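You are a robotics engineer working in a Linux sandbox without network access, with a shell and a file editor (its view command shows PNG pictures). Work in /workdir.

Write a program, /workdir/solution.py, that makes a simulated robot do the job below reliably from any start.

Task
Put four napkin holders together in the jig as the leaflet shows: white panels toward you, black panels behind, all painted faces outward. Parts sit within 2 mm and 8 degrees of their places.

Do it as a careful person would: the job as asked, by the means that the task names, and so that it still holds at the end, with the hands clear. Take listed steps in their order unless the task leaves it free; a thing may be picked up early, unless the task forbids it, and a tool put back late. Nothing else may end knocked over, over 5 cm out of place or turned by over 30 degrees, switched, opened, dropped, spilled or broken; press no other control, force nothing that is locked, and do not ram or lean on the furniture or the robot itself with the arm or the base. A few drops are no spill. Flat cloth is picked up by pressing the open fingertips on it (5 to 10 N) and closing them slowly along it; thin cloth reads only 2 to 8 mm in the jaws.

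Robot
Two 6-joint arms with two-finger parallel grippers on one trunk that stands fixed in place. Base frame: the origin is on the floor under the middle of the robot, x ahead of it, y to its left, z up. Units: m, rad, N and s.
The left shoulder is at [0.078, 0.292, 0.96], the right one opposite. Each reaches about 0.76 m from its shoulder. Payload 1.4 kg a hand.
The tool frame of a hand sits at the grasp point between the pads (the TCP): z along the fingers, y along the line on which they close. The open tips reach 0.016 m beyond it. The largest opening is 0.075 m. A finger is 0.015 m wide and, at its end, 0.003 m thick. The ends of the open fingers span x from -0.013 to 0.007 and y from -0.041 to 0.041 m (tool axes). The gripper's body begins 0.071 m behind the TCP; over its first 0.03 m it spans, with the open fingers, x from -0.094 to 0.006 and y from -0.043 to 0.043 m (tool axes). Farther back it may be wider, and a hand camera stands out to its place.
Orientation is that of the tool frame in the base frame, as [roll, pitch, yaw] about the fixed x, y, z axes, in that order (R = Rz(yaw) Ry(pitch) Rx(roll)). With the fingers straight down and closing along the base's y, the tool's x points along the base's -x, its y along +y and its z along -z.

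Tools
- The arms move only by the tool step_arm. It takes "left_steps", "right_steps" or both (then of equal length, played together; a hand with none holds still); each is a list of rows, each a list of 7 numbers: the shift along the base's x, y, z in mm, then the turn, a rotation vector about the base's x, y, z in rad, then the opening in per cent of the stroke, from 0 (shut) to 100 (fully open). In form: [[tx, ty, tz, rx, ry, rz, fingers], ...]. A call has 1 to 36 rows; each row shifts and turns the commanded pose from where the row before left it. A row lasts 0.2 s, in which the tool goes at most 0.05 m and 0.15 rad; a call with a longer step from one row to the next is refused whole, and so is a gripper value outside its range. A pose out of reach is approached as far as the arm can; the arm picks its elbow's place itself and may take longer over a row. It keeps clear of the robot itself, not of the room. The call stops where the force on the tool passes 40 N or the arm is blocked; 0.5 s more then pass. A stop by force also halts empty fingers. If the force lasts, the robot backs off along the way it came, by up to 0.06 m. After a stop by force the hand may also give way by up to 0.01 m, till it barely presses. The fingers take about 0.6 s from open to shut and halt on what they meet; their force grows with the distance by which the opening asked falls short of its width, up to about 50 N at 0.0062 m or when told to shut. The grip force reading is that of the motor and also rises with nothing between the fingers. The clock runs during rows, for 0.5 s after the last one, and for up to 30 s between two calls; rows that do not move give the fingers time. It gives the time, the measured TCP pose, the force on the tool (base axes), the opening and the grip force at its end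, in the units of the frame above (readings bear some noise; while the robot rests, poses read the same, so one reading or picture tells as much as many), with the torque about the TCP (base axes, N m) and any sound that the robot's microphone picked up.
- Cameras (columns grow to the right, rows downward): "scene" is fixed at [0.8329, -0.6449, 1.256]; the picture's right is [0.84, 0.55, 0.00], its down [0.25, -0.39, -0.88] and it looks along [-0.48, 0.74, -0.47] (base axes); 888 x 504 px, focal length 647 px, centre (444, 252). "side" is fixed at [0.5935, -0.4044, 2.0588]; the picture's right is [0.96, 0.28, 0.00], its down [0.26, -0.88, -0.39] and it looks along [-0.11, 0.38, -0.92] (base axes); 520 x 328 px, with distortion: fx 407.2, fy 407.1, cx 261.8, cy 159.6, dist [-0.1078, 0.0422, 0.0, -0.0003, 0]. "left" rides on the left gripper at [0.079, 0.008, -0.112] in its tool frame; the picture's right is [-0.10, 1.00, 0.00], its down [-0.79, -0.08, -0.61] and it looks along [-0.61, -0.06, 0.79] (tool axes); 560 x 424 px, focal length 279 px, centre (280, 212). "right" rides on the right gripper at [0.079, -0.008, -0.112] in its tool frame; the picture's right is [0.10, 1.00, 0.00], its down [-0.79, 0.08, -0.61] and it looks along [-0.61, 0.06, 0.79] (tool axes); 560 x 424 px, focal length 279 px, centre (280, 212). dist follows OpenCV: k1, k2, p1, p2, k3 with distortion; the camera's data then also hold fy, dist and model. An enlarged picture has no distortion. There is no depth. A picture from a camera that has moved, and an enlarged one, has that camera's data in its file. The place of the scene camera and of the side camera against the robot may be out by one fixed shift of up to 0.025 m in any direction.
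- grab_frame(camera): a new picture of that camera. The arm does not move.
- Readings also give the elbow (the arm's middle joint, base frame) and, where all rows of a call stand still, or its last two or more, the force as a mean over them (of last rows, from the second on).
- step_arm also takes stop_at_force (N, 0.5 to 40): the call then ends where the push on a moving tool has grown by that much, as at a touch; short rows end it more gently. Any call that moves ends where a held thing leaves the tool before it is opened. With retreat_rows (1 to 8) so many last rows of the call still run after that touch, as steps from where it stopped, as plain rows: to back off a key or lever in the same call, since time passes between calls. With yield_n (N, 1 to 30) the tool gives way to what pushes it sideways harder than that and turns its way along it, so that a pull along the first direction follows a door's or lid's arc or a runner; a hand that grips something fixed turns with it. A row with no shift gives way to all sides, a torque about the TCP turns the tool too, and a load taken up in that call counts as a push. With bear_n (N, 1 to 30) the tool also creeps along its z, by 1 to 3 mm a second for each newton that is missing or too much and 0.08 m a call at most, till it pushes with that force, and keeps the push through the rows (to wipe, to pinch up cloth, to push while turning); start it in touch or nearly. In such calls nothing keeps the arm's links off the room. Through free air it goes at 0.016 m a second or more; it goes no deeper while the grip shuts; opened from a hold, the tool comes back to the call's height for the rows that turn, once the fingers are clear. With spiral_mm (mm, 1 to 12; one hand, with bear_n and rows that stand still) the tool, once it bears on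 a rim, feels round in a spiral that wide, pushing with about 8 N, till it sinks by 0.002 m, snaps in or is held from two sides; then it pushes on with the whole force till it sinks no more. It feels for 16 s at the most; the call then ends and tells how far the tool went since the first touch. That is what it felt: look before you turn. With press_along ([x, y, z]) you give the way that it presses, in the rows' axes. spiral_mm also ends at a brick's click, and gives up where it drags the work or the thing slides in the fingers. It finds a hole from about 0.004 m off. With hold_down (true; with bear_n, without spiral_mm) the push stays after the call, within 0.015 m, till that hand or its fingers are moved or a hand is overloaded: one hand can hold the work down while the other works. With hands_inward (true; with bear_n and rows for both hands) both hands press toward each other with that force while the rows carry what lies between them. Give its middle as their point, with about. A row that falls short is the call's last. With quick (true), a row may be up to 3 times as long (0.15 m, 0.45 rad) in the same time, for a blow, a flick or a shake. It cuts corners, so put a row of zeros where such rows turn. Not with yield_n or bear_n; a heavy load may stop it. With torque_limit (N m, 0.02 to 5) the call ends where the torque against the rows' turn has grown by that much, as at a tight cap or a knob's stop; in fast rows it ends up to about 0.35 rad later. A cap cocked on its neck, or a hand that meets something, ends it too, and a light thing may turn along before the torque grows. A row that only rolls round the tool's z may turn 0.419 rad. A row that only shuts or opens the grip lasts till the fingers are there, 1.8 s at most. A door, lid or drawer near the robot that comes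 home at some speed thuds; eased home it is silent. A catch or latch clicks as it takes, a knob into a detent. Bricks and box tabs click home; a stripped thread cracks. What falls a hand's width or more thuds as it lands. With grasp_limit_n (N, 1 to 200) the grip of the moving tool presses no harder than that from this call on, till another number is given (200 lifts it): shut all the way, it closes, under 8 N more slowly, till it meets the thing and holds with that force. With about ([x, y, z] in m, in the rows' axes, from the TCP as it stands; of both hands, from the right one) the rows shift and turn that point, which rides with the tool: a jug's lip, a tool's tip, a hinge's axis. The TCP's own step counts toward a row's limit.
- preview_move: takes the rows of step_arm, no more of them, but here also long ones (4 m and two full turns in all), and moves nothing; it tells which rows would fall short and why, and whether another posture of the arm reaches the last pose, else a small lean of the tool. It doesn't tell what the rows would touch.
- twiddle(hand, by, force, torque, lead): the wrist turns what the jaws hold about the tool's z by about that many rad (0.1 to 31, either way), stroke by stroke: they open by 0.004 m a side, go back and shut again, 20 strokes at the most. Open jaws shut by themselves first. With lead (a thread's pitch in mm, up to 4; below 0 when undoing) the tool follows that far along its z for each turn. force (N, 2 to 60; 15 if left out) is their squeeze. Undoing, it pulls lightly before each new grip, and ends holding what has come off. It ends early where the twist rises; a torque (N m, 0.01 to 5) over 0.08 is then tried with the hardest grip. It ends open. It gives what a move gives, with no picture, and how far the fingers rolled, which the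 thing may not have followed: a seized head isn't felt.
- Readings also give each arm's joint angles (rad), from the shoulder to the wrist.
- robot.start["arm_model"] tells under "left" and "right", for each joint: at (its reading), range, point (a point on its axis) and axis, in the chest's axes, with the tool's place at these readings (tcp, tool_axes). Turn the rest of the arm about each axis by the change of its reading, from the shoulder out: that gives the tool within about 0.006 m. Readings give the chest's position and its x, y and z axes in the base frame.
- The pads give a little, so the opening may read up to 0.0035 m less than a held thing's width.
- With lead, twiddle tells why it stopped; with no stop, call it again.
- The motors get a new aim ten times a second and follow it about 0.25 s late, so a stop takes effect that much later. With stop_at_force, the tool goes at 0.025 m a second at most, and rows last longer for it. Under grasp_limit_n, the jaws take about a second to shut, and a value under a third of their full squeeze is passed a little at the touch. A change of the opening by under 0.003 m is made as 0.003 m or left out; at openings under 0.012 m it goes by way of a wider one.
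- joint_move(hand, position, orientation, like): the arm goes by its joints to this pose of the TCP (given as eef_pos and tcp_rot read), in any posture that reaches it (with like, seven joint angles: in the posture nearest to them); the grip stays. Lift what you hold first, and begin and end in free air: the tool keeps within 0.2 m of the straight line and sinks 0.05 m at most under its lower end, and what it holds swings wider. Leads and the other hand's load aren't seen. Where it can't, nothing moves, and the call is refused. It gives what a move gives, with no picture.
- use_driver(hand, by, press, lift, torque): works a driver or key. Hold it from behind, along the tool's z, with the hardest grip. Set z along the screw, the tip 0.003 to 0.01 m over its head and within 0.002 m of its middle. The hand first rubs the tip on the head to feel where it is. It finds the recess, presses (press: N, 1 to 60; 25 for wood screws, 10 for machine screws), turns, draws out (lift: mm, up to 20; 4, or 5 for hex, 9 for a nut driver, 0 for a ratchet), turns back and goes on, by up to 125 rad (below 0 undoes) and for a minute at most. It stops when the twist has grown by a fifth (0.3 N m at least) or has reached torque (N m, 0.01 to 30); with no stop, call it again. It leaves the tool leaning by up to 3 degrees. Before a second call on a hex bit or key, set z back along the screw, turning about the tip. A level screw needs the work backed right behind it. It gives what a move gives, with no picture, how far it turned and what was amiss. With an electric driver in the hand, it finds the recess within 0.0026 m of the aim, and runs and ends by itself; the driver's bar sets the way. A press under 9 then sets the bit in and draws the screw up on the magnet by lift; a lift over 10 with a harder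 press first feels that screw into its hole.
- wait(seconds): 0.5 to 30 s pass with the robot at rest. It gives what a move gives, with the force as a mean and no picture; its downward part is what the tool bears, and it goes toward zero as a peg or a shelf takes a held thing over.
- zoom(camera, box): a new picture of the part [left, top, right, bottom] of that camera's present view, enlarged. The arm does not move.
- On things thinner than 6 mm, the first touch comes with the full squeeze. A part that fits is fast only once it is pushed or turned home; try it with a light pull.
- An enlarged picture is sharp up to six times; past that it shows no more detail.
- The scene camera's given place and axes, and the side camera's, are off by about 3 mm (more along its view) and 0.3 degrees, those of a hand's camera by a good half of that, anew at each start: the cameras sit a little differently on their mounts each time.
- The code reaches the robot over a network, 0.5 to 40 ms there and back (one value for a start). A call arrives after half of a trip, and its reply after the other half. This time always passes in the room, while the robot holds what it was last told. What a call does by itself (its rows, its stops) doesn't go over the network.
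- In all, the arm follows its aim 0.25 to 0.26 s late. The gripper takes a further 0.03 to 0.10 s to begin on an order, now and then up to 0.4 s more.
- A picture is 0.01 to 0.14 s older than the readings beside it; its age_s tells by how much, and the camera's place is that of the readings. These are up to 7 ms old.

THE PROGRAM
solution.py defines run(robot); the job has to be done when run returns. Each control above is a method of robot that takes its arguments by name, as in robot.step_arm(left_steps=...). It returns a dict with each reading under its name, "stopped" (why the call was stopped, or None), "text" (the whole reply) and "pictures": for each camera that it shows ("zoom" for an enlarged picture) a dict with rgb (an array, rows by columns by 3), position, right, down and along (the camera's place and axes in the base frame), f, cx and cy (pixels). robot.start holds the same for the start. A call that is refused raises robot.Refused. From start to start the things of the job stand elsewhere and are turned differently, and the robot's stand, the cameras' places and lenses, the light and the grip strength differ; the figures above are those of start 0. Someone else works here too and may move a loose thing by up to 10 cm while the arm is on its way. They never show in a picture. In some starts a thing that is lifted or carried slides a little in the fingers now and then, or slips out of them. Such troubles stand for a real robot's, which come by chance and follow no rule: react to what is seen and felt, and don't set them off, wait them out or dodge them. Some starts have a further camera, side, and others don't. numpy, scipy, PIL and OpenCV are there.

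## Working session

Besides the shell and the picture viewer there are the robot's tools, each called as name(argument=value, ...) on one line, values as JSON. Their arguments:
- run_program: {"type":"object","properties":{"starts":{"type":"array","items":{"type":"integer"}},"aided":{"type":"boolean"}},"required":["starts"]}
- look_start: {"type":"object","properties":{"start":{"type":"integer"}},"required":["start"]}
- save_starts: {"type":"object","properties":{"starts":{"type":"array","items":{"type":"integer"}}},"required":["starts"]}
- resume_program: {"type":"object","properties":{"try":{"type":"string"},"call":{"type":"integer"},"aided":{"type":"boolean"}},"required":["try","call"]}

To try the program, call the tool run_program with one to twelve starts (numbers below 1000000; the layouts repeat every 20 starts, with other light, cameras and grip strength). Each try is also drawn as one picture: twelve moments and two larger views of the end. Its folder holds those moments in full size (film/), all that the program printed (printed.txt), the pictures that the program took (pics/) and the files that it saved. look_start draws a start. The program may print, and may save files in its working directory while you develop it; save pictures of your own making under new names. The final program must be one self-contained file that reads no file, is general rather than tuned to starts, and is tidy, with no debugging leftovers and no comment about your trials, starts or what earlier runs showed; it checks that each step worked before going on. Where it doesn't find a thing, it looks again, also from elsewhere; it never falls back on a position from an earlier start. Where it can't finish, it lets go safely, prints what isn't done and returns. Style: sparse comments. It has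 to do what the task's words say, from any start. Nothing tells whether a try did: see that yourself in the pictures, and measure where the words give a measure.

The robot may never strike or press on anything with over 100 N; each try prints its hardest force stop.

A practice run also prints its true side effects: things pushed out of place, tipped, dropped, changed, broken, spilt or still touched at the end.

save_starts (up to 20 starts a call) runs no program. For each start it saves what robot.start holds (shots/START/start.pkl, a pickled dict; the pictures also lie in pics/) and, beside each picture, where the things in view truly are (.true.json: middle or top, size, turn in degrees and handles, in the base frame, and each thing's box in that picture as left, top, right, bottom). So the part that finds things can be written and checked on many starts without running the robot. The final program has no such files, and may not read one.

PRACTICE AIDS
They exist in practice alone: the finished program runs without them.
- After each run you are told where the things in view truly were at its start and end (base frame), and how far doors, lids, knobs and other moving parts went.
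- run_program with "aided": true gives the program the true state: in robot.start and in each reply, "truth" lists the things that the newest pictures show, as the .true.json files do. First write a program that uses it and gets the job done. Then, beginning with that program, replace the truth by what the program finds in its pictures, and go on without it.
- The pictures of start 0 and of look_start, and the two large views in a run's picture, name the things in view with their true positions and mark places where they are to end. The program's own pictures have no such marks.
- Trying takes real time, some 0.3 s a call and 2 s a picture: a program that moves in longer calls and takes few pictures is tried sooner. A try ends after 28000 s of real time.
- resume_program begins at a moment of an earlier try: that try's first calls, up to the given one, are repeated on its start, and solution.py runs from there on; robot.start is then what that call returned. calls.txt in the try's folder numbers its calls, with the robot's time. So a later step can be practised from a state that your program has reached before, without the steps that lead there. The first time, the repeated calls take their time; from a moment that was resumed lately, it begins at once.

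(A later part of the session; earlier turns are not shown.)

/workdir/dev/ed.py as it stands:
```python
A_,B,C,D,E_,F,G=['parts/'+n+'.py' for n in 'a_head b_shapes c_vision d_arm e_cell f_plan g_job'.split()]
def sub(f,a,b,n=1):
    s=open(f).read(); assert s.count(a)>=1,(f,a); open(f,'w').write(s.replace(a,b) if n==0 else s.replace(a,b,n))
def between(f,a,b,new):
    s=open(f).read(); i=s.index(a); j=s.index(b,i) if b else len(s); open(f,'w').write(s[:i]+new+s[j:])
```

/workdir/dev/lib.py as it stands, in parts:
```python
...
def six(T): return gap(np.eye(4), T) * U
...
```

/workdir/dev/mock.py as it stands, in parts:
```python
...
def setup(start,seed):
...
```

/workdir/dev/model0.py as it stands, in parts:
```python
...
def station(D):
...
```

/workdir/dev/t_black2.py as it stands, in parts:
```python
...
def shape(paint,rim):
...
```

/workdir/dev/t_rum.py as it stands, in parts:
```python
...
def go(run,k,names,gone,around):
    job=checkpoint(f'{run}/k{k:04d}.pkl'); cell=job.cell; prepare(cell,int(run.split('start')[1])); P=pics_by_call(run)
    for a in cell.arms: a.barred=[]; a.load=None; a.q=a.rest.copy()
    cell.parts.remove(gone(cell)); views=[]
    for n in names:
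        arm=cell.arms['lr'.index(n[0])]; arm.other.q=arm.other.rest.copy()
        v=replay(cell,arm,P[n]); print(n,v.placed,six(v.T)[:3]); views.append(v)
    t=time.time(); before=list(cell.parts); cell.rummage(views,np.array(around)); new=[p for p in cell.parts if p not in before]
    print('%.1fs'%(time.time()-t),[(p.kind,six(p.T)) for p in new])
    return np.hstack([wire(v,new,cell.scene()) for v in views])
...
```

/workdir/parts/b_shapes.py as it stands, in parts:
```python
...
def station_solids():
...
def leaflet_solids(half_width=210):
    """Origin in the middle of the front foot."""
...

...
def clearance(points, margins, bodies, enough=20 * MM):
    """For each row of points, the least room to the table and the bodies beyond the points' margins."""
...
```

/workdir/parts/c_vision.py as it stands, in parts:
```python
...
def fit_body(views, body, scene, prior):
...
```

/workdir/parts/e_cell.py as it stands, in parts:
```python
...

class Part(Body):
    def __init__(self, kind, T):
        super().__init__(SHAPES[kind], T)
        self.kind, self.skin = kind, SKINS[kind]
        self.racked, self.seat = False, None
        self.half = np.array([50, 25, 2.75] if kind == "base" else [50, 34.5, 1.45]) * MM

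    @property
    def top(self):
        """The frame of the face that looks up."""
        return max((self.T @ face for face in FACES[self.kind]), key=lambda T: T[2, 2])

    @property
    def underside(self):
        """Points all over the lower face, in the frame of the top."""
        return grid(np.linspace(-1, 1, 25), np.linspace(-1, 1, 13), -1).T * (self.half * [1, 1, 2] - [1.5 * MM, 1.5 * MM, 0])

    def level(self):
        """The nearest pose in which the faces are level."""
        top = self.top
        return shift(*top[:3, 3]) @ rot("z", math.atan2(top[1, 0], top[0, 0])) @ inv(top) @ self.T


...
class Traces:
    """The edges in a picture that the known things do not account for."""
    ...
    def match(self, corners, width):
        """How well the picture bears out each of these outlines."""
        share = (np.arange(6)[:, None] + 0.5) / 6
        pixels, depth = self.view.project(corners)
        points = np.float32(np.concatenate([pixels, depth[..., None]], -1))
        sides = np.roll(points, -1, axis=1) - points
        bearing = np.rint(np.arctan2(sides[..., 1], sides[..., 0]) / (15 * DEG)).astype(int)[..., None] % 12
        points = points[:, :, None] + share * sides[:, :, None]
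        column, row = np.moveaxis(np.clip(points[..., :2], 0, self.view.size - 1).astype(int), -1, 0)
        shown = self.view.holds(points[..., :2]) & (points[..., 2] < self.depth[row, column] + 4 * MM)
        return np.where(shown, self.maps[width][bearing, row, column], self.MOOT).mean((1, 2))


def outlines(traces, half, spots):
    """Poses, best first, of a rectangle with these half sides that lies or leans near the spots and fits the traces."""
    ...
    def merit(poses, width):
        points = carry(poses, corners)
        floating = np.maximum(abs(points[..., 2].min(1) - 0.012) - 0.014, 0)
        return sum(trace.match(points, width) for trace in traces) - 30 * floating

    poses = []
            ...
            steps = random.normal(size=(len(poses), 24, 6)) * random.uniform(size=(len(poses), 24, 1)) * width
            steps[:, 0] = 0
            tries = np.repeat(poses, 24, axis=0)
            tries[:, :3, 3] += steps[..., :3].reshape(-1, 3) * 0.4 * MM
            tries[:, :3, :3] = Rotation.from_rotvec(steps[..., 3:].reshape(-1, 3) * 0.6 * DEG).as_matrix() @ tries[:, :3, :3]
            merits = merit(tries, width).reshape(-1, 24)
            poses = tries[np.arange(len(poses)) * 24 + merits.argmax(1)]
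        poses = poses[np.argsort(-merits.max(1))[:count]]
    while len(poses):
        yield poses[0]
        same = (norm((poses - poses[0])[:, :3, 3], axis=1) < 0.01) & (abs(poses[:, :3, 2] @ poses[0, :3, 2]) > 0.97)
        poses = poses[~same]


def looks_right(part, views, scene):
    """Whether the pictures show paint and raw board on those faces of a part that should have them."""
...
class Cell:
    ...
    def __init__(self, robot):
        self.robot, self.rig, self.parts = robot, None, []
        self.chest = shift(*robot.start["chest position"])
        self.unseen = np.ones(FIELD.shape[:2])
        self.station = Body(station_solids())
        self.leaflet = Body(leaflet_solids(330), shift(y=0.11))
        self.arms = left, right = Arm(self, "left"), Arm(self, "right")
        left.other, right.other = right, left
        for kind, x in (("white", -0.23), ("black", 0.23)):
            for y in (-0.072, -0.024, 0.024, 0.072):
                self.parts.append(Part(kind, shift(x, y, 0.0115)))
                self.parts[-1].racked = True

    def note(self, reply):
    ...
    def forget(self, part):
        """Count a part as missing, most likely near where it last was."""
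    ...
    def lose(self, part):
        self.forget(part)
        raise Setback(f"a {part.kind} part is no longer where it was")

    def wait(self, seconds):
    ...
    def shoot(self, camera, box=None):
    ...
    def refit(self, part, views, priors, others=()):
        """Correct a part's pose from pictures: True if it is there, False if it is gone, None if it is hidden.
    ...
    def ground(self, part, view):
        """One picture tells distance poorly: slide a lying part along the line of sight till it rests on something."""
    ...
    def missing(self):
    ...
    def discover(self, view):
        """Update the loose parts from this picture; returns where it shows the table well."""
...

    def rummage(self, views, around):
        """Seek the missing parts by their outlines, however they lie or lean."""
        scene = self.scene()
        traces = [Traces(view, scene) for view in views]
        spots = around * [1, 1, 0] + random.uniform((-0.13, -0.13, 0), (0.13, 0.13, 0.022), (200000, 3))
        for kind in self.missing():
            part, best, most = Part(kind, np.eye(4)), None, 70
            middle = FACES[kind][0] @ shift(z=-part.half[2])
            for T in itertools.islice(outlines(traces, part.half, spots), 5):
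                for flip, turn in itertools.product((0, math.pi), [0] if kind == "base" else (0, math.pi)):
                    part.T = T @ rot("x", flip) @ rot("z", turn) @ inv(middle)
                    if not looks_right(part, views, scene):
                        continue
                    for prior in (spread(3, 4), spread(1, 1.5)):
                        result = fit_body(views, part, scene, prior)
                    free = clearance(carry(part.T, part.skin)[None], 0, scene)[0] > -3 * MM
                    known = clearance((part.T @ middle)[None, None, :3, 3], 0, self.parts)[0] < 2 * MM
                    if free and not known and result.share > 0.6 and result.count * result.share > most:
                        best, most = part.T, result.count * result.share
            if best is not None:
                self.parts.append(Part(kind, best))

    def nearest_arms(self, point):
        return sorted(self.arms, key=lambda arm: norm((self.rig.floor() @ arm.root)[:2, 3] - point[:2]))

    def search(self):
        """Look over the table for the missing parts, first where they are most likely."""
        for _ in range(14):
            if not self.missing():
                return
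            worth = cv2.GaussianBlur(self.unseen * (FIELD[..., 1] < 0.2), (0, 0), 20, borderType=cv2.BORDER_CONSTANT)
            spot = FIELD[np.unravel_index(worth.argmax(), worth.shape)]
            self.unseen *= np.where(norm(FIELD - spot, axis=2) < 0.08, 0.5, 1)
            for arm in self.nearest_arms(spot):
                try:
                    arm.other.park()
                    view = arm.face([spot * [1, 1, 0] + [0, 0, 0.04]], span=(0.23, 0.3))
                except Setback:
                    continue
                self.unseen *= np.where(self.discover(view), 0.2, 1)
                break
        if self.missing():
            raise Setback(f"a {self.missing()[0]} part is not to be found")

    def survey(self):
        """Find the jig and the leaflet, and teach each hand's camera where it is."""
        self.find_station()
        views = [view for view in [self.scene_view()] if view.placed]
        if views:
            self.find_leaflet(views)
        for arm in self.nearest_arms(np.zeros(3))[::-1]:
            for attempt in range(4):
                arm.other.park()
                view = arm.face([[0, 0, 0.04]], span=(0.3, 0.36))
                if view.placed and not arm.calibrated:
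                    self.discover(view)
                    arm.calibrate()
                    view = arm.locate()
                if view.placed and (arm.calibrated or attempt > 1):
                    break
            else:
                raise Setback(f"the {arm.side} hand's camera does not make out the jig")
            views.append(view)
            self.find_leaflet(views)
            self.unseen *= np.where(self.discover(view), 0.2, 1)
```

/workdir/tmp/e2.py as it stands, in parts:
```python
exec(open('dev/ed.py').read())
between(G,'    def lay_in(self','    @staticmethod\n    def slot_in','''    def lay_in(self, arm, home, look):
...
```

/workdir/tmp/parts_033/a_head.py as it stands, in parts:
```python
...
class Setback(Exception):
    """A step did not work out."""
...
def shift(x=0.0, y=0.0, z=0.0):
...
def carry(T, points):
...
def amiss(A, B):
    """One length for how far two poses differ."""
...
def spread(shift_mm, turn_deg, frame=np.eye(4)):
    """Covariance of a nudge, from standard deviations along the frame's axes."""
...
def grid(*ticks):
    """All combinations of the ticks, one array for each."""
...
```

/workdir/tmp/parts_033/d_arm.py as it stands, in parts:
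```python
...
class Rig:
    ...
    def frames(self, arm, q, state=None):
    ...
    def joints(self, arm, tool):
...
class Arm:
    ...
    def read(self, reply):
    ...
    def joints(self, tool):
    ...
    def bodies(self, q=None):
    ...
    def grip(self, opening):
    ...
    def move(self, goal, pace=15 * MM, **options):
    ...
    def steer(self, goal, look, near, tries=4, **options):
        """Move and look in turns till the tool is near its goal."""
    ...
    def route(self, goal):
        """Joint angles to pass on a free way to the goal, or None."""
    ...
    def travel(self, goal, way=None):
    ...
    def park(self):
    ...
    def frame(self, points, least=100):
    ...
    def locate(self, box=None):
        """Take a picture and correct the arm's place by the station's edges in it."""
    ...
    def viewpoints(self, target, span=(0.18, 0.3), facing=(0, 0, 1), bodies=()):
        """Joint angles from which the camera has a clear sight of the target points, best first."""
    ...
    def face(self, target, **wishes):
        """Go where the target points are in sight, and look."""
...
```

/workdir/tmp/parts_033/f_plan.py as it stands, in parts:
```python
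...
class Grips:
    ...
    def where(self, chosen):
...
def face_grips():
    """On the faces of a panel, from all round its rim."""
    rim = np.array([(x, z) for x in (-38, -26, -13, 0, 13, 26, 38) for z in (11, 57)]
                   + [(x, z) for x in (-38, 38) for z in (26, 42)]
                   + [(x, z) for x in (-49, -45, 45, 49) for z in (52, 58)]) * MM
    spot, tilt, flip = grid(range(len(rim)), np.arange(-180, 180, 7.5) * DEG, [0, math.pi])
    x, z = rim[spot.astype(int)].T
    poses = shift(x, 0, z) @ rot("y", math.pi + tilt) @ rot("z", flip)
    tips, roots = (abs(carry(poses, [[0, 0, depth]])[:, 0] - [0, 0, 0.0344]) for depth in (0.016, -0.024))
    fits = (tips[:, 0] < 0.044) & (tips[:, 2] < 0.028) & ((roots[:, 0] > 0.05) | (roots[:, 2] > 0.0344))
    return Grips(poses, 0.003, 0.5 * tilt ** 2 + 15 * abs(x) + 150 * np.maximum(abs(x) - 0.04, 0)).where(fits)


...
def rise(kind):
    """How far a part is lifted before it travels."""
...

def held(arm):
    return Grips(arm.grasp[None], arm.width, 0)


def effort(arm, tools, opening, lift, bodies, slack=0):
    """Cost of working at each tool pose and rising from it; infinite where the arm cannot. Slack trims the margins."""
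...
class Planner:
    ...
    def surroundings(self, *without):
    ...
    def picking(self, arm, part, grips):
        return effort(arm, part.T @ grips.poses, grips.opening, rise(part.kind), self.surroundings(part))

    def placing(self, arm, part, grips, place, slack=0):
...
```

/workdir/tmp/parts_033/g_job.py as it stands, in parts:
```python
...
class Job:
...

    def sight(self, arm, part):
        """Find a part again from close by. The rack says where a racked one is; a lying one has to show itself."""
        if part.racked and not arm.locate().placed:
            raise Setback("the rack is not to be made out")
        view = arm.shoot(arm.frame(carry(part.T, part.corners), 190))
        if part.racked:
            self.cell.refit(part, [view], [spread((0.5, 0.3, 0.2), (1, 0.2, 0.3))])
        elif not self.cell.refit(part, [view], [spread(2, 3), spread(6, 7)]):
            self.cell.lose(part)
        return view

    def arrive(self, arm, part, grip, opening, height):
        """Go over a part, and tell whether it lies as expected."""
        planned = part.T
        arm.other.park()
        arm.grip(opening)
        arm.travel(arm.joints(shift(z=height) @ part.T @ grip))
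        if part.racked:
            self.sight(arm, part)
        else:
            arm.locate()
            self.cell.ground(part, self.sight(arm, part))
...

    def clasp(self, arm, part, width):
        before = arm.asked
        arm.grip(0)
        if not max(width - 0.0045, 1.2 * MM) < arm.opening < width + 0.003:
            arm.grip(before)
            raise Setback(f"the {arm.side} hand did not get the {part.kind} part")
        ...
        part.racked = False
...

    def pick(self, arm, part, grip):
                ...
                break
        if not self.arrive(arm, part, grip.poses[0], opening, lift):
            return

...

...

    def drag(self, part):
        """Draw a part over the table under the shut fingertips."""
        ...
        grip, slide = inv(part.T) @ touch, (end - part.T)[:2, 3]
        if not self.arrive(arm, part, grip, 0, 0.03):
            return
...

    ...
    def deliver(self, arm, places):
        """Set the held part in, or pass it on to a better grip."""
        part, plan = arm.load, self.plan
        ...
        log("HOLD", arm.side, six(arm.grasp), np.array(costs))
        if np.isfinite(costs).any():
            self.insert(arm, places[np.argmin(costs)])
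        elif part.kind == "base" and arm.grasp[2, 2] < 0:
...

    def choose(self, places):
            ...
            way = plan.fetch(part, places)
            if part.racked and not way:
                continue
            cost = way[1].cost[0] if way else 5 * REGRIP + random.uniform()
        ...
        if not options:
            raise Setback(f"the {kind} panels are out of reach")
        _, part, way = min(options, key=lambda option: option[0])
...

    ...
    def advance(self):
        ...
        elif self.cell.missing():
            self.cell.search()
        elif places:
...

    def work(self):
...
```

```bash
cd /workdir && python3 - <<'E'
exec(open('dev/ed.py').read())
sub(E_,'''        points = points[:, :, None] + share * sides[:, :, None]
        column''','''        (a, b), (c, d) = np.moveaxis(sides[:, :2, :2], 0, -1)
        broad = np.minimum(abs(a * d - b * c) / (a * a + b * b + c * c + d * d + 1) / 0.15, 1)
        points = points[:, :, None] + share * sides[:, :, None]
        column''')
sub(E_,'''        return np.where(shown, self.maps[width][bearing, row, column], self.MOOT).mean((1, 2))
''','''        return broad * np.mean(shown * (self.maps[width][bearing, row, column] - self.MOOT), axis=(1, 2))
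''')
sub(E_,'''        """How well the picture bears out each of these outlines."""''','''        """How well the picture bears out each of these outlines; zero where it tells nothing."""''')
sub(E_,'''        floating = np.maximum(abs(points[..., 2].min(1) - 0.012) - 0.014, 0)
        return sum(trace.match(points, width) for trace in traces) - 30 * floating
''','''        return sum(trace.match(points, width) for trace in traces) + 30 * np.minimum(points[..., 2].min(1) + 2 * MM, 0)
''')
sub(E_,'''    while len(poses):
        yield poses[0]
''','''    poses = poses[merit(poses, 5) > 0.35]
    while len(poses):
        yield poses[0]
''')
sub(E_,'''        for kind, x in (("white", -0.23), ("black", 0.23)):
            for y in (-0.072, -0.024, 0.024, 0.072):
                self.parts.append(Part(kind, shift(x, y, 0.0115)))
                self.parts[-1].racked = True
''','''        self.parts = [Part(kind, T, racked=True) for kind, T in RACKS]
''')
sub(E_,'''self.robot, self.rig, self.parts = robot, None, []''','''self.robot, self.rig = robot, None''')
sub(E_,'''

class Part(Body):
    def __init__(self, kind, T):''','''RACKS = [(kind, shift(x, y, 0.0115)) for kind, x in (("white", -0.23), ("black", 0.23))
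         for y in (-0.072, -0.024, 0.024, 0.072)]


class Part(Body):
    def __init__(self, kind, T, racked=False):''')
sub(E_,'self.racked, self.seat = False, None','self.racked, self.seat = racked, None')
between(E_,'    def rummage(self','    def nearest_arms','''    def rummage(self, views, around, haunts):
        """Seek the missing parts by their outlines, however they lie or lean, and in the haunts that they may slide into."""
        scene = self.scene()
        traces = [Traces(view, scene) for view in views]
        spots = around * [1, 1, 0] + random.uniform((-1, -1, 0), 1, (200000, 3)) ** [1, 1, 3] * [0.13, 0.13, 0.09]
        for kind in self.missing():
            part, best, most = Part(kind, np.eye(4)), None, 50
            middle = FACES[kind][0] @ shift(z=-part.half[2])
            flips, turns = grid((0, math.pi), [0] if kind == "base" else (0, math.pi))
            ways = rot("x", flips) @ rot("z", turns) @ inv(middle)
            tries = [T @ way for T in itertools.islice(outlines(traces, part.half, spots), 5) for way in ways]

            def plausible():
                known = clearance((part.T @ middle)[None, None, :3, 3], 0, self.parts)[0] < 2 * MM
                return not known and looks_right(part, views, scene)

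            for part.T in tries + [T for owner, T in haunts if owner == kind]:
                if plausible():
                    for prior in (spread(3, 4), spread(1, 1.5)):
                        result = fit_body(views, part, scene, prior)
                    free = clearance(carry(part.T, part.skin)[None], 0, self.scene(self.station)[1:] + [self.station])[0]
                    log("   CAND", six(part.T), "%.2f %d %.1f" % (result.share, result.count, free / MM))
                    if free > -5 * MM and result.share > 0.62 and result.count * result.share > most and plausible():
                        best, most = part.T, result.count * result.share
            if best is not None:
                self.parts.append(Part(kind, best))

''')
sub(E_,'self.scene(self.station)[1:] + [self.station]','scene')
between(E_,'    def search(self','    def survey','''    def search(self, haunts):
        """Look over the table for the missing parts, first where they are most likely."""
        views = []
        for turn in np.arange(14) * 2.4:
            worth = cv2.GaussianBlur(self.unseen * (FIELD[..., 1] < 0.2), (0, 0), 20, borderType=cv2.BORDER_CONSTANT)
            spot = FIELD[np.unravel_index(worth.argmax(), worth.shape)]
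            self.unseen *= np.where(norm(FIELD - spot, axis=2) < 0.08, 0.5, 1)
            facing = (rot("z", turn) @ rot("x", 0.3 * (turn > 0)))[:3, 2]
            for arm in self.nearest_arms(spot):
                with contextlib.suppress(Setback):
                    arm.other.park()
                    view = arm.face([spot * [1, 1, 0] + [0, 0, 0.04]], span=(0.23, 0.3), facing=facing)
                    self.unseen *= np.where(self.discover(view), 0.2, 1)
                    views += [view] * view.placed
                    break
            if self.missing() and len(views) > 1 and self.dropped:
                self.rummage(views[-3:], spot, haunts)
            if not self.missing():
                return
        self.dropped = True
        raise Setback(f"a {self.missing()[0]} part is not to be found")

''')
sub(E_,'''        self.unseen = np.ones(FIELD.shape[:2])
''','''        self.unseen, self.dropped = np.ones(FIELD.shape[:2]), False
''')
sub(E_,'''        self.forget(part)
        raise Setback(f"a {part.kind} part is no''','''        self.forget(part)
        self.dropped = True
        raise Setback(f"a {part.kind} part is no''')
sub(G,'''            self.cell.search()''','''            self.cell.search(RACKS + [(place.kind, place.T) for place in places])''')
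E
sed -i 's/cell.rummage(views,np.array(around))/cell.rummage(views,np.array(around),HAUNTS)/; s/^def go(/def log(*a): print(*a)\nHAUNTS=RACKS\ndef go(/' dev/t_rum.py
sed -i 's/^    for a in cell.arms: a.barred=\[\]/    renew(cell)\n    for a in cell.arms: a.barred=[]/' dev/t_rum.py
cat >> dev/lib.py <<'E'
def renew(cell):
    for b in cell.parts: b.solids = SHAPES[b.kind]
    cell.station.solids = station_solids(); cell.leaflet.solids = leaflet_solids(); cell.dropped = True
E
OMP_NUM_THREADS=1 python3 dev/t_rum.py
```

```text
r365 True [239.55 -23.35 262.57]
r367 True [300.53 -42.89 255.56]
r370 True [193.91 -24.06 279.92]
r373 True [344.04 -71.63 305.74]
   CAND [ 228.96   68.64   80.26   -0.16 -179.55   -5.03] 0.53 119 -7.8
   CAND [228.45  73.06  12.67   4.13   0.5    0.05] 0.83 114 -8.0
   CAND [ 208.71  106.96   19.83  -45.28   78.86 -153.71] 0.27 69 -2.6
   CAND [ 241.41   53.72   55.11 -128.1    -2.17   37.93] 0.22 59 -4.1
   CAND [228.77  72.22  10.93   2.64   0.06  -0.17] 0.82 113 -8.1
10.9s []
r469 True [ -69.22 -155.12  270.16]
l475 True [-104.06 -147.02  274.8 ]
r481 True [  51.14 -149.78  282.16]
l486 True [-128.6   -63.96  272.64]
   CAND [-57.95 -80.42  22.39 103.25   8.7   13.01] 0.94 161 1.3
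   CAND [ -42.07 -140.62    3.18   17.85  -93.71 -143.26] 0.47 94 -3.7
8.1s [('black', array([-57.95, -80.42,  22.39, 103.25,   8.7 ,  13.01]))]
```

```bash
cd /workdir && python3 - <<'E'
exec(open('dev/ed.py').read())
sub(E_,'self.unseen, self.dropped = np.ones(FIELD.shape[:2]), False','self.unseen = np.ones(FIELD.shape[:2])')
sub(E_,'        self.dropped = True\n','',0)
sub(E_,' and len(views) > 1 and self.dropped',' and len(views) > 1')
sub(E_,'free = clearance(carry(part.T, part.skin)[None], 0, scene)[0]','free = clearance(carry(part.T, part.skin)[None], 0, scene[1:])[0]')
# leaning parts
sub(F,'''def held(arm):''','''def leans(part, grips):
    return grips.width < 0.01 and part.top[2, 2] > 0.1


def approach(part, grips, back):
    """Tool poses this far back from grips: the jaws come from above, but slide along the faces of a part that leans."""
    tools = part.T @ grips.poses
    return tools @ shift(z=-back) if leans(part, grips) else shift(z=back) @ tools


def held(arm):''')
sub(F,'''        return effort(arm, part.T @ grips.poses, grips.opening, rise(part.kind), self.surroundings(part))
''','''        lift, bodies = rise(part.kind), self.surroundings(part)
        cost = effort(arm, part.T @ grips.poses, grips.opening, lift, bodies)
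        for back in (0.03, 0.06) * leans(part, grips):
            cost += effort(arm, approach(part, grips, back), grips.opening, 0, bodies)
        return cost
''')
sub(F,'''150 * np.maximum(abs(x) - 0.04, 0)''','''2000 * np.maximum(abs(x) - 0.04, 0)''')
between(G,'    def sight(self','    def clasp(self','''    def sight(self, arm, part):
        """Find a part again from close by."""
        view = arm.shoot(arm.frame(carry(part.T, part.corners), 190))
        priors = [spread((0.5, 0.3, 0.2), (1, 0.2, 0.3))] if part.racked else [spread(2, 3), spread(6, 7)]
        seen = self.cell.refit(part, [view], priors)
        if seen is False or not seen and part.top[2, 2] > 0.8:
            self.cell.lose(part)
        return view

    def arrive(self, arm, part, tool, opening):
        """Go to a tool pose near a part, and tell whether the part lies as expected."""
        planned = part.T
        arm.other.park()
        arm.grip(opening)
        arm.travel(arm.joints(tool))
        if not arm.locate().placed and part.racked:
            raise Setback("the rack is not to be made out")
        self.cell.ground(part, self.sight(arm, part))
        return amiss(planned, part.T) < 5 * MM

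''')
between(G,'        if not self.arrive(arm, part, grip.poses[0], opening, lift):','    def drag(self','''        by_faces = grip.width < 0.01

        def tool(back):
            return approach(part, grip, back)[0]

        def look():
            return arm.locate() if by_faces else self.sight(arm, part)

        if not self.arrive(arm, part, tool(0.06 if leans(part, grip) else lift), opening):
            return
        arm.steer(lambda: tool(0.04 if by_faces else 0.016), look, 2 * MM)
        arm.steer(lambda: tool(0), look, 1.5 * MM, 3, pace=5 * MM, stop_at_force=20)
        self.clasp(arm, part, grip.width)
        start = arm.tool
        arm.move(shift(z=0.024 if by_faces else 0.018) @ start, pace=4 * MM)
        arm.move(shift(z=lift) @ start)

''')
sub(G,'if not self.arrive(arm, part, grip, 0, 0.03):','if not self.arrive(arm, part, shift(z=0.03) @ touch, 0):')
sub(G,'            if part.racked and not way:\n','            if not way and part.top[2, 2] < 0.8:\n')
sub(G,'f"the {kind} panels are out of reach"','f"the {kind} parts are out of reach"')
E
sed -i 's/; cell.dropped = True//' dev/lib.py; OMP_NUM_THREADS=1 python3 dev/t_rum.py | grep -v CAND; grep -n "racked" parts/*.py | cut -c1-150
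```

```text
r365 True [239.55 -23.35 262.57]
r367 True [300.53 -42.89 255.56]
r370 True [193.91 -24.06 279.92]
r373 True [344.04 -71.63 305.74]
11.4s [('black', array([228.45,  73.06,  12.67,   4.13,   0.5 ,   0.05]))]
r469 True [ -69.22 -155.12  270.16]
l475 True [-104.06 -147.02  274.8 ]
r481 True [  51.14 -149.78  282.16]
l486 True [-128.6   -63.96  272.64]
8.0s [('black', array([-57.95, -80.42,  22.39, 103.25,   8.7 ,  13.01]))]
parts/e_cell.py:11:    def __init__(self, kind, T, racked=False):
parts/e_cell.py:14:        self.racked, self.seat = racked, None
parts/e_cell.py:186:        self.parts = [Part(kind, T, racked=True) for kind, T in RACKS]
parts/e_cell.py:350:            if not part.racked and self.refit(part, [view], [spread(2, 2), spread(5, 5)]) is False:
parts/e_cell.py:364:            if not part.racked and view.shows(part.top[None, :3, 3], self.scene())[0]:
parts/g_job.py:39:        priors = [spread((0.5, 0.3, 0.2), (1, 0.2, 0.3))] if part.racked else [spread(2, 3), spread(6, 7)]
parts/g_job.py:51:        if not arm.locate().placed and part.racked:
parts/g_job.py:63:        part.racked = False
parts/g_job.py:317:            cost -= 6 * REGRIP * any(plan.covers(part, place) for place in places) + 3 * REGRIP * (not part.racked)
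```

```bash
cd /workdir && sed -i 's/2000 \* np.maximum(abs(x) - 0.04, 0)/5000 * np.maximum(abs(x) - 0.04, 0)/' parts/f_plan.py && grep -E "^(32|90|59|85) " tmp/mock_a.txt; (V=1 OMP_NUM_THREADS=1 timeout 400 python3 dev/mock.py 32 > tmp/m32.txt & V=1 OMP_NUM_THREADS=1 timeout 400 python3 dev/mock.py 90 > tmp/m90.txt; wait); for s in 32 90; do grep -A200 "CHOOSE black" tmp/m$s.txt | cut -c1-210 | head -24; tail -1 tmp/m$s.txt; done
```

```text
32 ok 34s sim 1013 pL iL|pR iR|pL lL pL iL|d pR lR pL iL|pL hL hR iL|pL hL hR iL|pL iL|pL iL|pL hL iR|!the left hand has no view of it iR|!the left hand has no view of it iR|!the left hand has no view of it iR|!the left hand has no view of it iR|!the left hand has no view of it lR pL iL|pR hR iL|pL iL|pL iL|
59 ok 22s sim 1030 pL iL|pR iR|pL iL|d !a base part lies out of reach d d d pR lR pL iL|pL hL hR iL|pL hL hR iL|pL iL|pL iL|pR hR iL|pL hL hR iL|pL iL|pL iL|
85 ok 38s sim 899 pL iL|pL iL|pR iR|d pL lL pL iL|pL hL hR iL|pL hL hR !no free way for the right arm hR iL|pL iL|pL iL|pR iR|pR hR iL|pL iL|pL iL|
90 ok 39s sim 1067 pL iL|pL iL|pR iR|pR lR pL iL|pL hL hR iL|pL hL hR iL|pL iL|pL iL|pL hL iR|!the left hand has no view of it iR|!the left hand has no view of it iR|!the left hand has no view of it iR|!the left hand has no view of it iR|!the left hand has no view of it lR pR iR|!the left hand has no view of it iR|!the left hand has no view of it 
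32 CRASH 9s sim 238 pL iL|pR iR|pL lL pL iL|d pR lR pL iL|
90 CRASH 3s sim 166 pL iL|pL iL|pR iR|pR lR pL iL|Traceback (most recent call last):
  File "/workdir/dev/mock.py", line 57, in <module>
    try: job.work()
         ~~~~~~~~^^
  File "<string>", line 391, in work
  File "<string>", line 381, in advance
  File "<string>", line 313, in choose
  File "<string>", line 168, in fetch
  File "<string>", line 119, in picking
TypeError: can't multiply sequence by non-int of type 'numpy.bool'
Traceback (most recent call last):
  File "/workdir/dev/mock.py", line 57, in <module>
    try: job.work()
         ~~~~~~~~^^
  File "<string>", line 391, in work
  File "<string>", line 381, in advance
  File "<string>", line 313, in choose
  File "<string>", line 168, in fetch
  File "<string>", line 119, in picking
TypeError: can't multiply sequence by non-int of type 'numpy.bool'
```

```bash
cd /workdir && python3 - <<'E'
exec(open('dev/ed.py').read())
sub(F,'for back in (0.03, 0.06) * leans(part, grips):','for back in (0.03, 0.06) if leans(part, grips) else ():')
E
(V=1 OMP_NUM_THREADS=1 timeout 400 python3 dev/mock.py 32 > tmp/m32.txt & V=1 OMP_NUM_THREADS=1 timeout 400 python3 dev/mock.py 90 > tmp/m90.txt; wait); for s in 32 90; do grep -A200 "CHOOSE black" tmp/m$s.txt | cut -c1-210 | head -24; tail -1 tmp/m$s.txt; done
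```

```text
    CHOOSE black [230.   72.   11.5   0.    0.    0. ] [np.float64(87.3), np.float64(44.1), np.float64(20.0), np.float64(-22.7)] ('left', array([-38.,   0.,  57.,   0., 120.,   0.]), array([42.05]))
    HOLD left [-38.   0.  57.  -0. 120.   0.] [inf inf]
    HOLD right [  38.      0.     11.   -135.33   -0.    118.68] [inf inf]
    HOLD left [ -13.      0.     57.   -179.61    0.     11.77] [0.43  inf]
    CHOOSE black [230.   24.   11.5   0.    0.    0. ] [np.float64(87.1), np.float64(43.9), np.float64(20.0)] ('left', array([-38.,   0.,  57.,   0., 120.,   0.]), array([41.58]))
    HOLD left [-38.   0.  57.  -0. 120.   0.] [inf]
    HOLD right [ 25.95   0.    11.03  68.88   0.   166.3 ] [inf]
    HOLD left [ 12.96   0.    57.05 173.87   0.   -46.59] [0.43]
    CHOOSE white [-230.   -72.    11.5    0.     0.     0. ] [np.float64(-6.1), np.float64(-1.9), np.float64(2.9), np.float64(7.7)] ('left', array([ 26. ,   0. ,  57. ,   0. , 172.5,   0. ]), array([1.11]))
    HOLD left [ 26.    0.   57.   -0.  172.5   0. ] [0.42  inf]
    CHOOSE white [-230.   -24.    11.5    0.     0.     0. ] [np.float64(-0.9), np.float64(3.3), np.float64(8.0)] ('left', array([ 26. ,   0. ,  57. ,   0. , 142.5,   0. ]), array([1.51]))
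    HOLD left [ 26.    0.   57.   -0.  142.5   0. ] [0.35]
    CHOOSE black [230.  -24.   11.5   0.    0.    0. ] [np.float64(87.3), np.float64(46.1)] ('left', array([-38.,   0.,  57.,   0., 120.,   0.]), array([24.46]))
    HOLD left [-38.   0.  57.  -0. 120.   0.] [inf inf]
    HOLD right [  13.    0.   57.    0. -150.   -0.] [ inf 1.37]
    SETBACK the left hand has no view of it
    HOLD right [  13.    0.   57.    0. -150.   -0.] [ inf 1.37]
    SETBACK the left hand has no view of it
    HOLD right [  13.    0.   57.    0. -150.   -0.] [ inf 1.37]
    SETBACK the left hand has no view of it
    HOLD right [  13.    0.   57.    0. -150.   -0.] [ inf 1.37]
    SETBACK the left hand has no view of it
    HOLD right [  13.    0.   57.    0. -150.   -0.] [ inf 1.37]
    SETBACK the left hand has no view of it
32 ok 40s sim 1064 pL iL|pR iR|pL lL pL iL|d pR lR pL iL|pL hL hR iL|pL hL hR iL|pL iL|pL iL|pL hL iR|!the left hand has no view of it iR|!the left hand has no view of it iR|!the left hand has no view of it iR|!the left hand has no view of it iR|!the left hand has no view of it lR pR iR|pL hL hR iL|pL iL|pL iL|
    CHOOSE black [230.   72.   11.5   0.    0.    0. ] [np.float64(87.7), np.float64(44.3), np.float64(20.2), np.float64(2.5)] ('left', array([-45.,   0.,  52.,   0., 120.,   0.]), array([67.27]))
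    HOLD left [-45.   0.  52.  -0. 120.   0.] [inf inf]
    HOLD right [  38.      0.     11.    127.28    0.   -127.28] [inf inf]
    HOLD left [ -12.62    0.     56.92 -178.46   -0.     23.49] [0.27  inf]
    CHOOSE black [230.   24.   11.5   0.    0.    0. ] [np.float64(87.5), np.float64(44.2), np.float64(20.2)] ('left', array([-38.,   0.,  57.,   0., 120.,   0.]), array([41.82]))
    HOLD left [-38.   0.  57.  -0. 120.  -0.] [inf]
    HOLD right [ 26.     0.    11.    79.61   0.   161.44] [inf]
    HOLD left [ 12.71   0.    57.17 173.87  -0.   -46.59] [0.61]
    CHOOSE white [-230.   -72.    11.5    0.     0.     0. ] [np.float64(-6.3), np.float64(-1.9), np.float64(2.9), np.float64(7.7)] ('left', array([ 13. ,   0. ,  57. ,   0. , 172.5,   0. ]), array([0.9]))
    HOLD left [ 13.    0.   57.   -0.  172.5  -0. ] [0.41  inf]
    CHOOSE white [-230.   -24.    11.5    0.     0.     0. ] [np.float64(-1.1), np.float64(3.3), np.float64(8.0)] ('left', array([ 13. ,   0. ,  57. ,   0. , 142.5,   0. ]), array([1.31]))
    HOLD left [ 13.    0.   57.    0.  142.5  -0. ] [0.32]
    CHOOSE black [230.  -24.   11.5   0.    0.    0. ] [np.float64(87.7), np.float64(45.5)] ('left', array([-38.,   0.,  57.,   0., 120.,   0.]), array([23.88]))
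    HOLD left [-38.   0.  57.   0. 120.  -0.] [inf inf]
    HOLD right [  13.14    0.     56.94    0.   -150.      0.  ] [ inf 1.13]
    SETBACK the left hand has no view of it
    HOLD right [  13.14    0.     56.94    0.   -150.      0.  ] [ inf 1.13]
    SETBACK the left hand has no view of it
    HOLD right [  13.14    0.     56.94    0.   -150.      0.  ] [ inf 1.13]
    SETBACK the left hand has no view of it
    HOLD right [  13.14    0.     56.94    0.   -150.      0.  ] [ inf 1.13]
    SETBACK the left hand has no view of it
    HOLD right [  13.14    0.     56.94    0.   -150.      0.  ] [ inf 1.13]
    SETBACK the left hand has no view of it
90 ok 31s sim 951 pL iL|pL iL|pR iR|pR lR pL iL|pL hL hR iL|pL hL hR iL|pL iL|pL iL|pL hL iR|!the left hand has no view of it iR|!the left hand has no view of it iR|!the left hand has no view of it iR|!the left hand has no view of it iR|!the left hand has no view of it lR pL iL|pR hR iL|pL iL|pL iL|
```

```bash
cd /workdir && cat > dev/t_noview.py <<'E'
exec(open('dev/mock.py').read().split("if __name__")[0])
_face=Arm.face
def face(self,target,**w):
    try: return _face(self,target,**w)
    except Setback:
        print('FAIL',self.side,np.mean(target,0)*1e3,'other q',self.other.q,'mine',self.q)
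        for b in self.other.bodies(): print('   ',six(b.T)[:3])
        vs=list(itertools.islice(self.viewpoints(target,**w),20)); print(len(vs),[self.route(q) is not None for q in vs[:8]])
        for q in vs[:5]: print('   ',q,six(self.cell.rig.frames(self,q)[-1]@self.mount)[:3])
        for f in ([0,-.82,.57],[-.6,-.5,.6],[0,.7,.7],[-.6,.5,.6],[0,0,1]):
            for z in (.004,.04):
                vs=list(itertools.islice(self.viewpoints(target+[0,0,z-.004],**{**w,'facing':np.array(f)}),20)); print(f,z,len(vs),vs and six(self.cell.rig.frames(self,vs[0])[-1]@self.mount)[:3])
        raise SystemExit
Arm.face=face
setup(int(sys.argv[1])%20,int(sys.argv[1])).work()
E
(OMP_NUM_THREADS=1 python3 dev/t_noview.py 32 > tmp/m32.txt & OMP_NUM_THREADS=1 python3 dev/t_noview.py 90 > tmp/m90.txt; wait); cat tmp/m32.txt tmp/m90.txt
```

```text
FAIL left [ 64.  -26.   21.5] other q [ 0.84  1.08  0.65  1.36  0.51 -1.5 ] mine [ 0.35 -0.2   1.5   1.6   0.    0.  ]
    [ 51.  -26.  104.5]
    [ -48.84 -505.34  220.  ]
    [ -59.22 -272.35  343.71]
    [-70.21 -26.   226.43]
0 []
[0, -0.82, 0.57] 0.004 0 []
[0, -0.82, 0.57] 0.04 0 []
[-0.6, -0.5, 0.6] 0.004 0 []
[-0.6, -0.5, 0.6] 0.04 0 []
[0, 0.7, 0.7] 0.004 0 []
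[0, 0.7, 0.7] 0.04 0 []
[-0.6, 0.5, 0.6] 0.004 0 []
[-0.6, 0.5, 0.6] 0.04 1 [-355.7   124.68   97.38]
[0, 0, 1] 0.004 0 []
[0, 0, 1] 0.04 0 []
FAIL left [ 64.  -26.   21.5] other q [ 0.81  1.07  0.66  1.39  0.51 -1.57] mine [ 0.35 -0.2   1.5   1.6   0.    0.  ]
    [ 50.86 -26.   104.44]
    [ -58.13 -503.75  220.1 ]
    [ -64.04 -272.62  347.53]
    [-70.34 -26.   226.37]
0 []
[0, -0.82, 0.57] 0.004 0 []
[0, -0.82, 0.57] 0.04 0 []
[-0.6, -0.5, 0.6] 0.004 1 [-245.52 -230.41  228.  ]
[-0.6, -0.5, 0.6] 0.04 0 []
[0, 0.7, 0.7] 0.004 0 []
[0, 0.7, 0.7] 0.04 0 []
[-0.6, 0.5, 0.6] 0.004 1 [-286.28  185.76  214.77]
[-0.6, 0.5, 0.6] 0.04 0 []
[0, 0, 1] 0.004 0 []
[0, 0, 1] 0.04 0 []
```

```bash
cd /workdir && python3 - <<'E'
exec(open('dev/ed.py').read())
sub(G,'''        """Set the held part in, or pass it on to a better grip."""''','''        """Set the held part in; where this grip is unfit or has failed twice, change it."""''')
sub(G,'        if np.isfinite(costs).any():\n','        if np.isfinite(costs).any() and self.fumbles != 2:\n')
E
(OMP_NUM_THREADS=1 timeout 500 python3 dev/mock.py 32 0 1 2 3 4 5 6 7 8 9 > tmp/m32.txt & OMP_NUM_THREADS=1 timeout 500 python3 dev/mock.py 90 10 11 12 13 14 15 16 17 18 19 > tmp/m90.txt; wait); cat tmp/m32.txt tmp/m90.txt
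```

```text
32 ok 44s sim 1275 pL iL|pR iR|pL lL pL iL|d pR lR pL iL|pL hL hR iL|pL hL hR iL|pL iL|pL iL|pL hL iR|!the left hand has no view of it iR|!the left hand has no view of it hR hL iR|!the left hand has no view of it iR|!the left hand has no view of it hR hL iR|!the left hand has no view of it iR|!the left hand has no view of it hR hL iR|pL hL hR iL|p
0 ok 16s sim 940 pL iL|pL iL|pL iL|pR lR pL iL|pL hL hR iL|pL hL hR iL|pL iL|pL iL|pL hL hR iL|pR hR iL|pL iL|pL iL|
1 ok 21s sim 818 pR iR|pR iR|pR iR|d pL lL pR iR|pR iR|pR hR hL iR|pR iR|pR iR|pR iR|pR iR|pR iR|pR iR|
2 ok 20s sim 996 pL iL|pR iR|pL iL|d d pR lR pL iL|pL hL hR iL|pL hL hR iL|pL iL|pL iL|pL hL hR iL|pR hR iL|pL iL|pL iL|
3 ok 21s sim 943 pR iR|pL iL|pR iR|pL iL|pL hL hR iL|pL hL hR iL|pL iL|pL iL|pL hL hR iL|pR hR iL|pL iL|pL iL|
4 ok 20s sim 938 pL iL|pL iL|pL iL|pR lR pL iL|pL hL hR iL|pL hL hR iL|pL iL|pL iL|pL hL hR iL|pR hR iL|pL iL|pL iL|
5 ok 24s sim 952 pL iL|pL iL|pR iR|pL lL pL iL|pL hL hR iL|pL hL hR iL|pL iL|pL iL|pL hL hR iL|pR hR iL|pL iL|pL iL|
6 ok 21s sim 975 pL iL|pR iR|pL iL|pR lR pL iL|pL hL hR iL|pL hL hR iL|pL iL|pL iL|pL hL hR iL|pR hR iL|pL iL|pL iL|
7 ok 21s sim 831 pR iR|pL lL pR iR|pR lR pR iR|d pL lL pR iR|pR iR|pR iR|pR iR|pR iR|pR iR|pR iR|pR iR|pR iR|
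8 ok 21s sim 978 pL iL|pL iL|pL iL|d pR lR pL iL|pL hL hR iL|pL hL hR iL|pL iL|pL iL|pL hL hR iL|pR hR iL|pL iL|pL iL|
9 ok 32s sim 966 pL iL|d pR iR|pL iL|pR lR pL iL|pL hL hR iL|pL hL hR iL|pL iL|pL iL|pL hL hR iL|pR hR iL|pL iL|pL iL|
90 ok 31s sim 1155 pL iL|pL iL|pR iR|pR lR pL iL|pL hL hR iL|pL hL hR iL|pL iL|pL iL|pL hL iR|!the left hand has no view of it iR|!the left hand has no view of it hR hL iR|!the left hand has no view of it iR|!the left hand has no view of it hR hL iR|!the left hand has no view of it iR|pL hL hR iL|pL iL|pL iL|
10 ok 20s sim 937 pL iL|pL iL|pR iR|pR lR pL iL|pL hL hR iL|pL hL hR iL|pL iL|pL iL|pL hL hR iL|pR hR iL|pL iL|pL iL|
11 ok 26s sim 1002 pR iR|pL iL|d pL iL|d pR lR pL iL|pL hL hR iL|pL hL hR iL|pL iL|pL iL|pL hL hR iL|pR hR iL|pL iL|pL iL|
12 ok 22s sim 981 pL iL|pL iL|pR iR|d pR lR pL iL|pL hL hR iL|pL hL hR iL|pL iL|pL iL|pL hL hR iL|pR hR iL|pL iL|pL iL|
13 ok 14s sim 954 pL iL|pL iL|pL iL|pR lR pL iL|pL hL hR iL|pL hL hR iL|pL iL|pL iL|pL hL hR iL|pL hL hR iL|pL iL|pL iL|
14 ok 16s sim 966 pL iL|pL iL|pL iL|d pR lR pL iL|pL hL hR iL|pL hL hR iL|pL iL|pL iL|pL hL hR iL|pR hR iL|pL iL|pL iL|
15 ok 23s sim 966 pL iL|pL iL|pR iR|d pR lR pL iL|pL hL hR iL|pL hL hR iL|pL iL|pL iL|pL hL hR iL|pR hR iL|pL iL|pL iL|
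16 ok 15s sim 914 pL iL|pL iL|pL iL|pL iL|pL hL hR iL|pL hL hR iL|pL iL|pL iL|pL hL hR iL|pR hR iL|pL iL|pL iL|
17 ok 19s sim 1037 pL iL|pL iL|pR lR pL iL|pR lR pL iL|pL hL hR iL|pL hL hR iL|pL iL|pL iL|pL hL hR iL|pL hL hR iL|pL iL|pL iL|
18 ok 16s sim 712 pR iR|pR iR|pR iR|d pL lL pR iR|pR iR|pR iR|pR iR|pR iR|pR iR|pR iR|pR iR|pR iR|
19 ok 24s sim 1017 pL iL|pR iR|pL iL|d d d pR lR pL iL|pL hL hR iL|pL hL hR iL|pL iL|pL iL|pL hL hR iL|pR hR iL|pL iL|pL iL|
```

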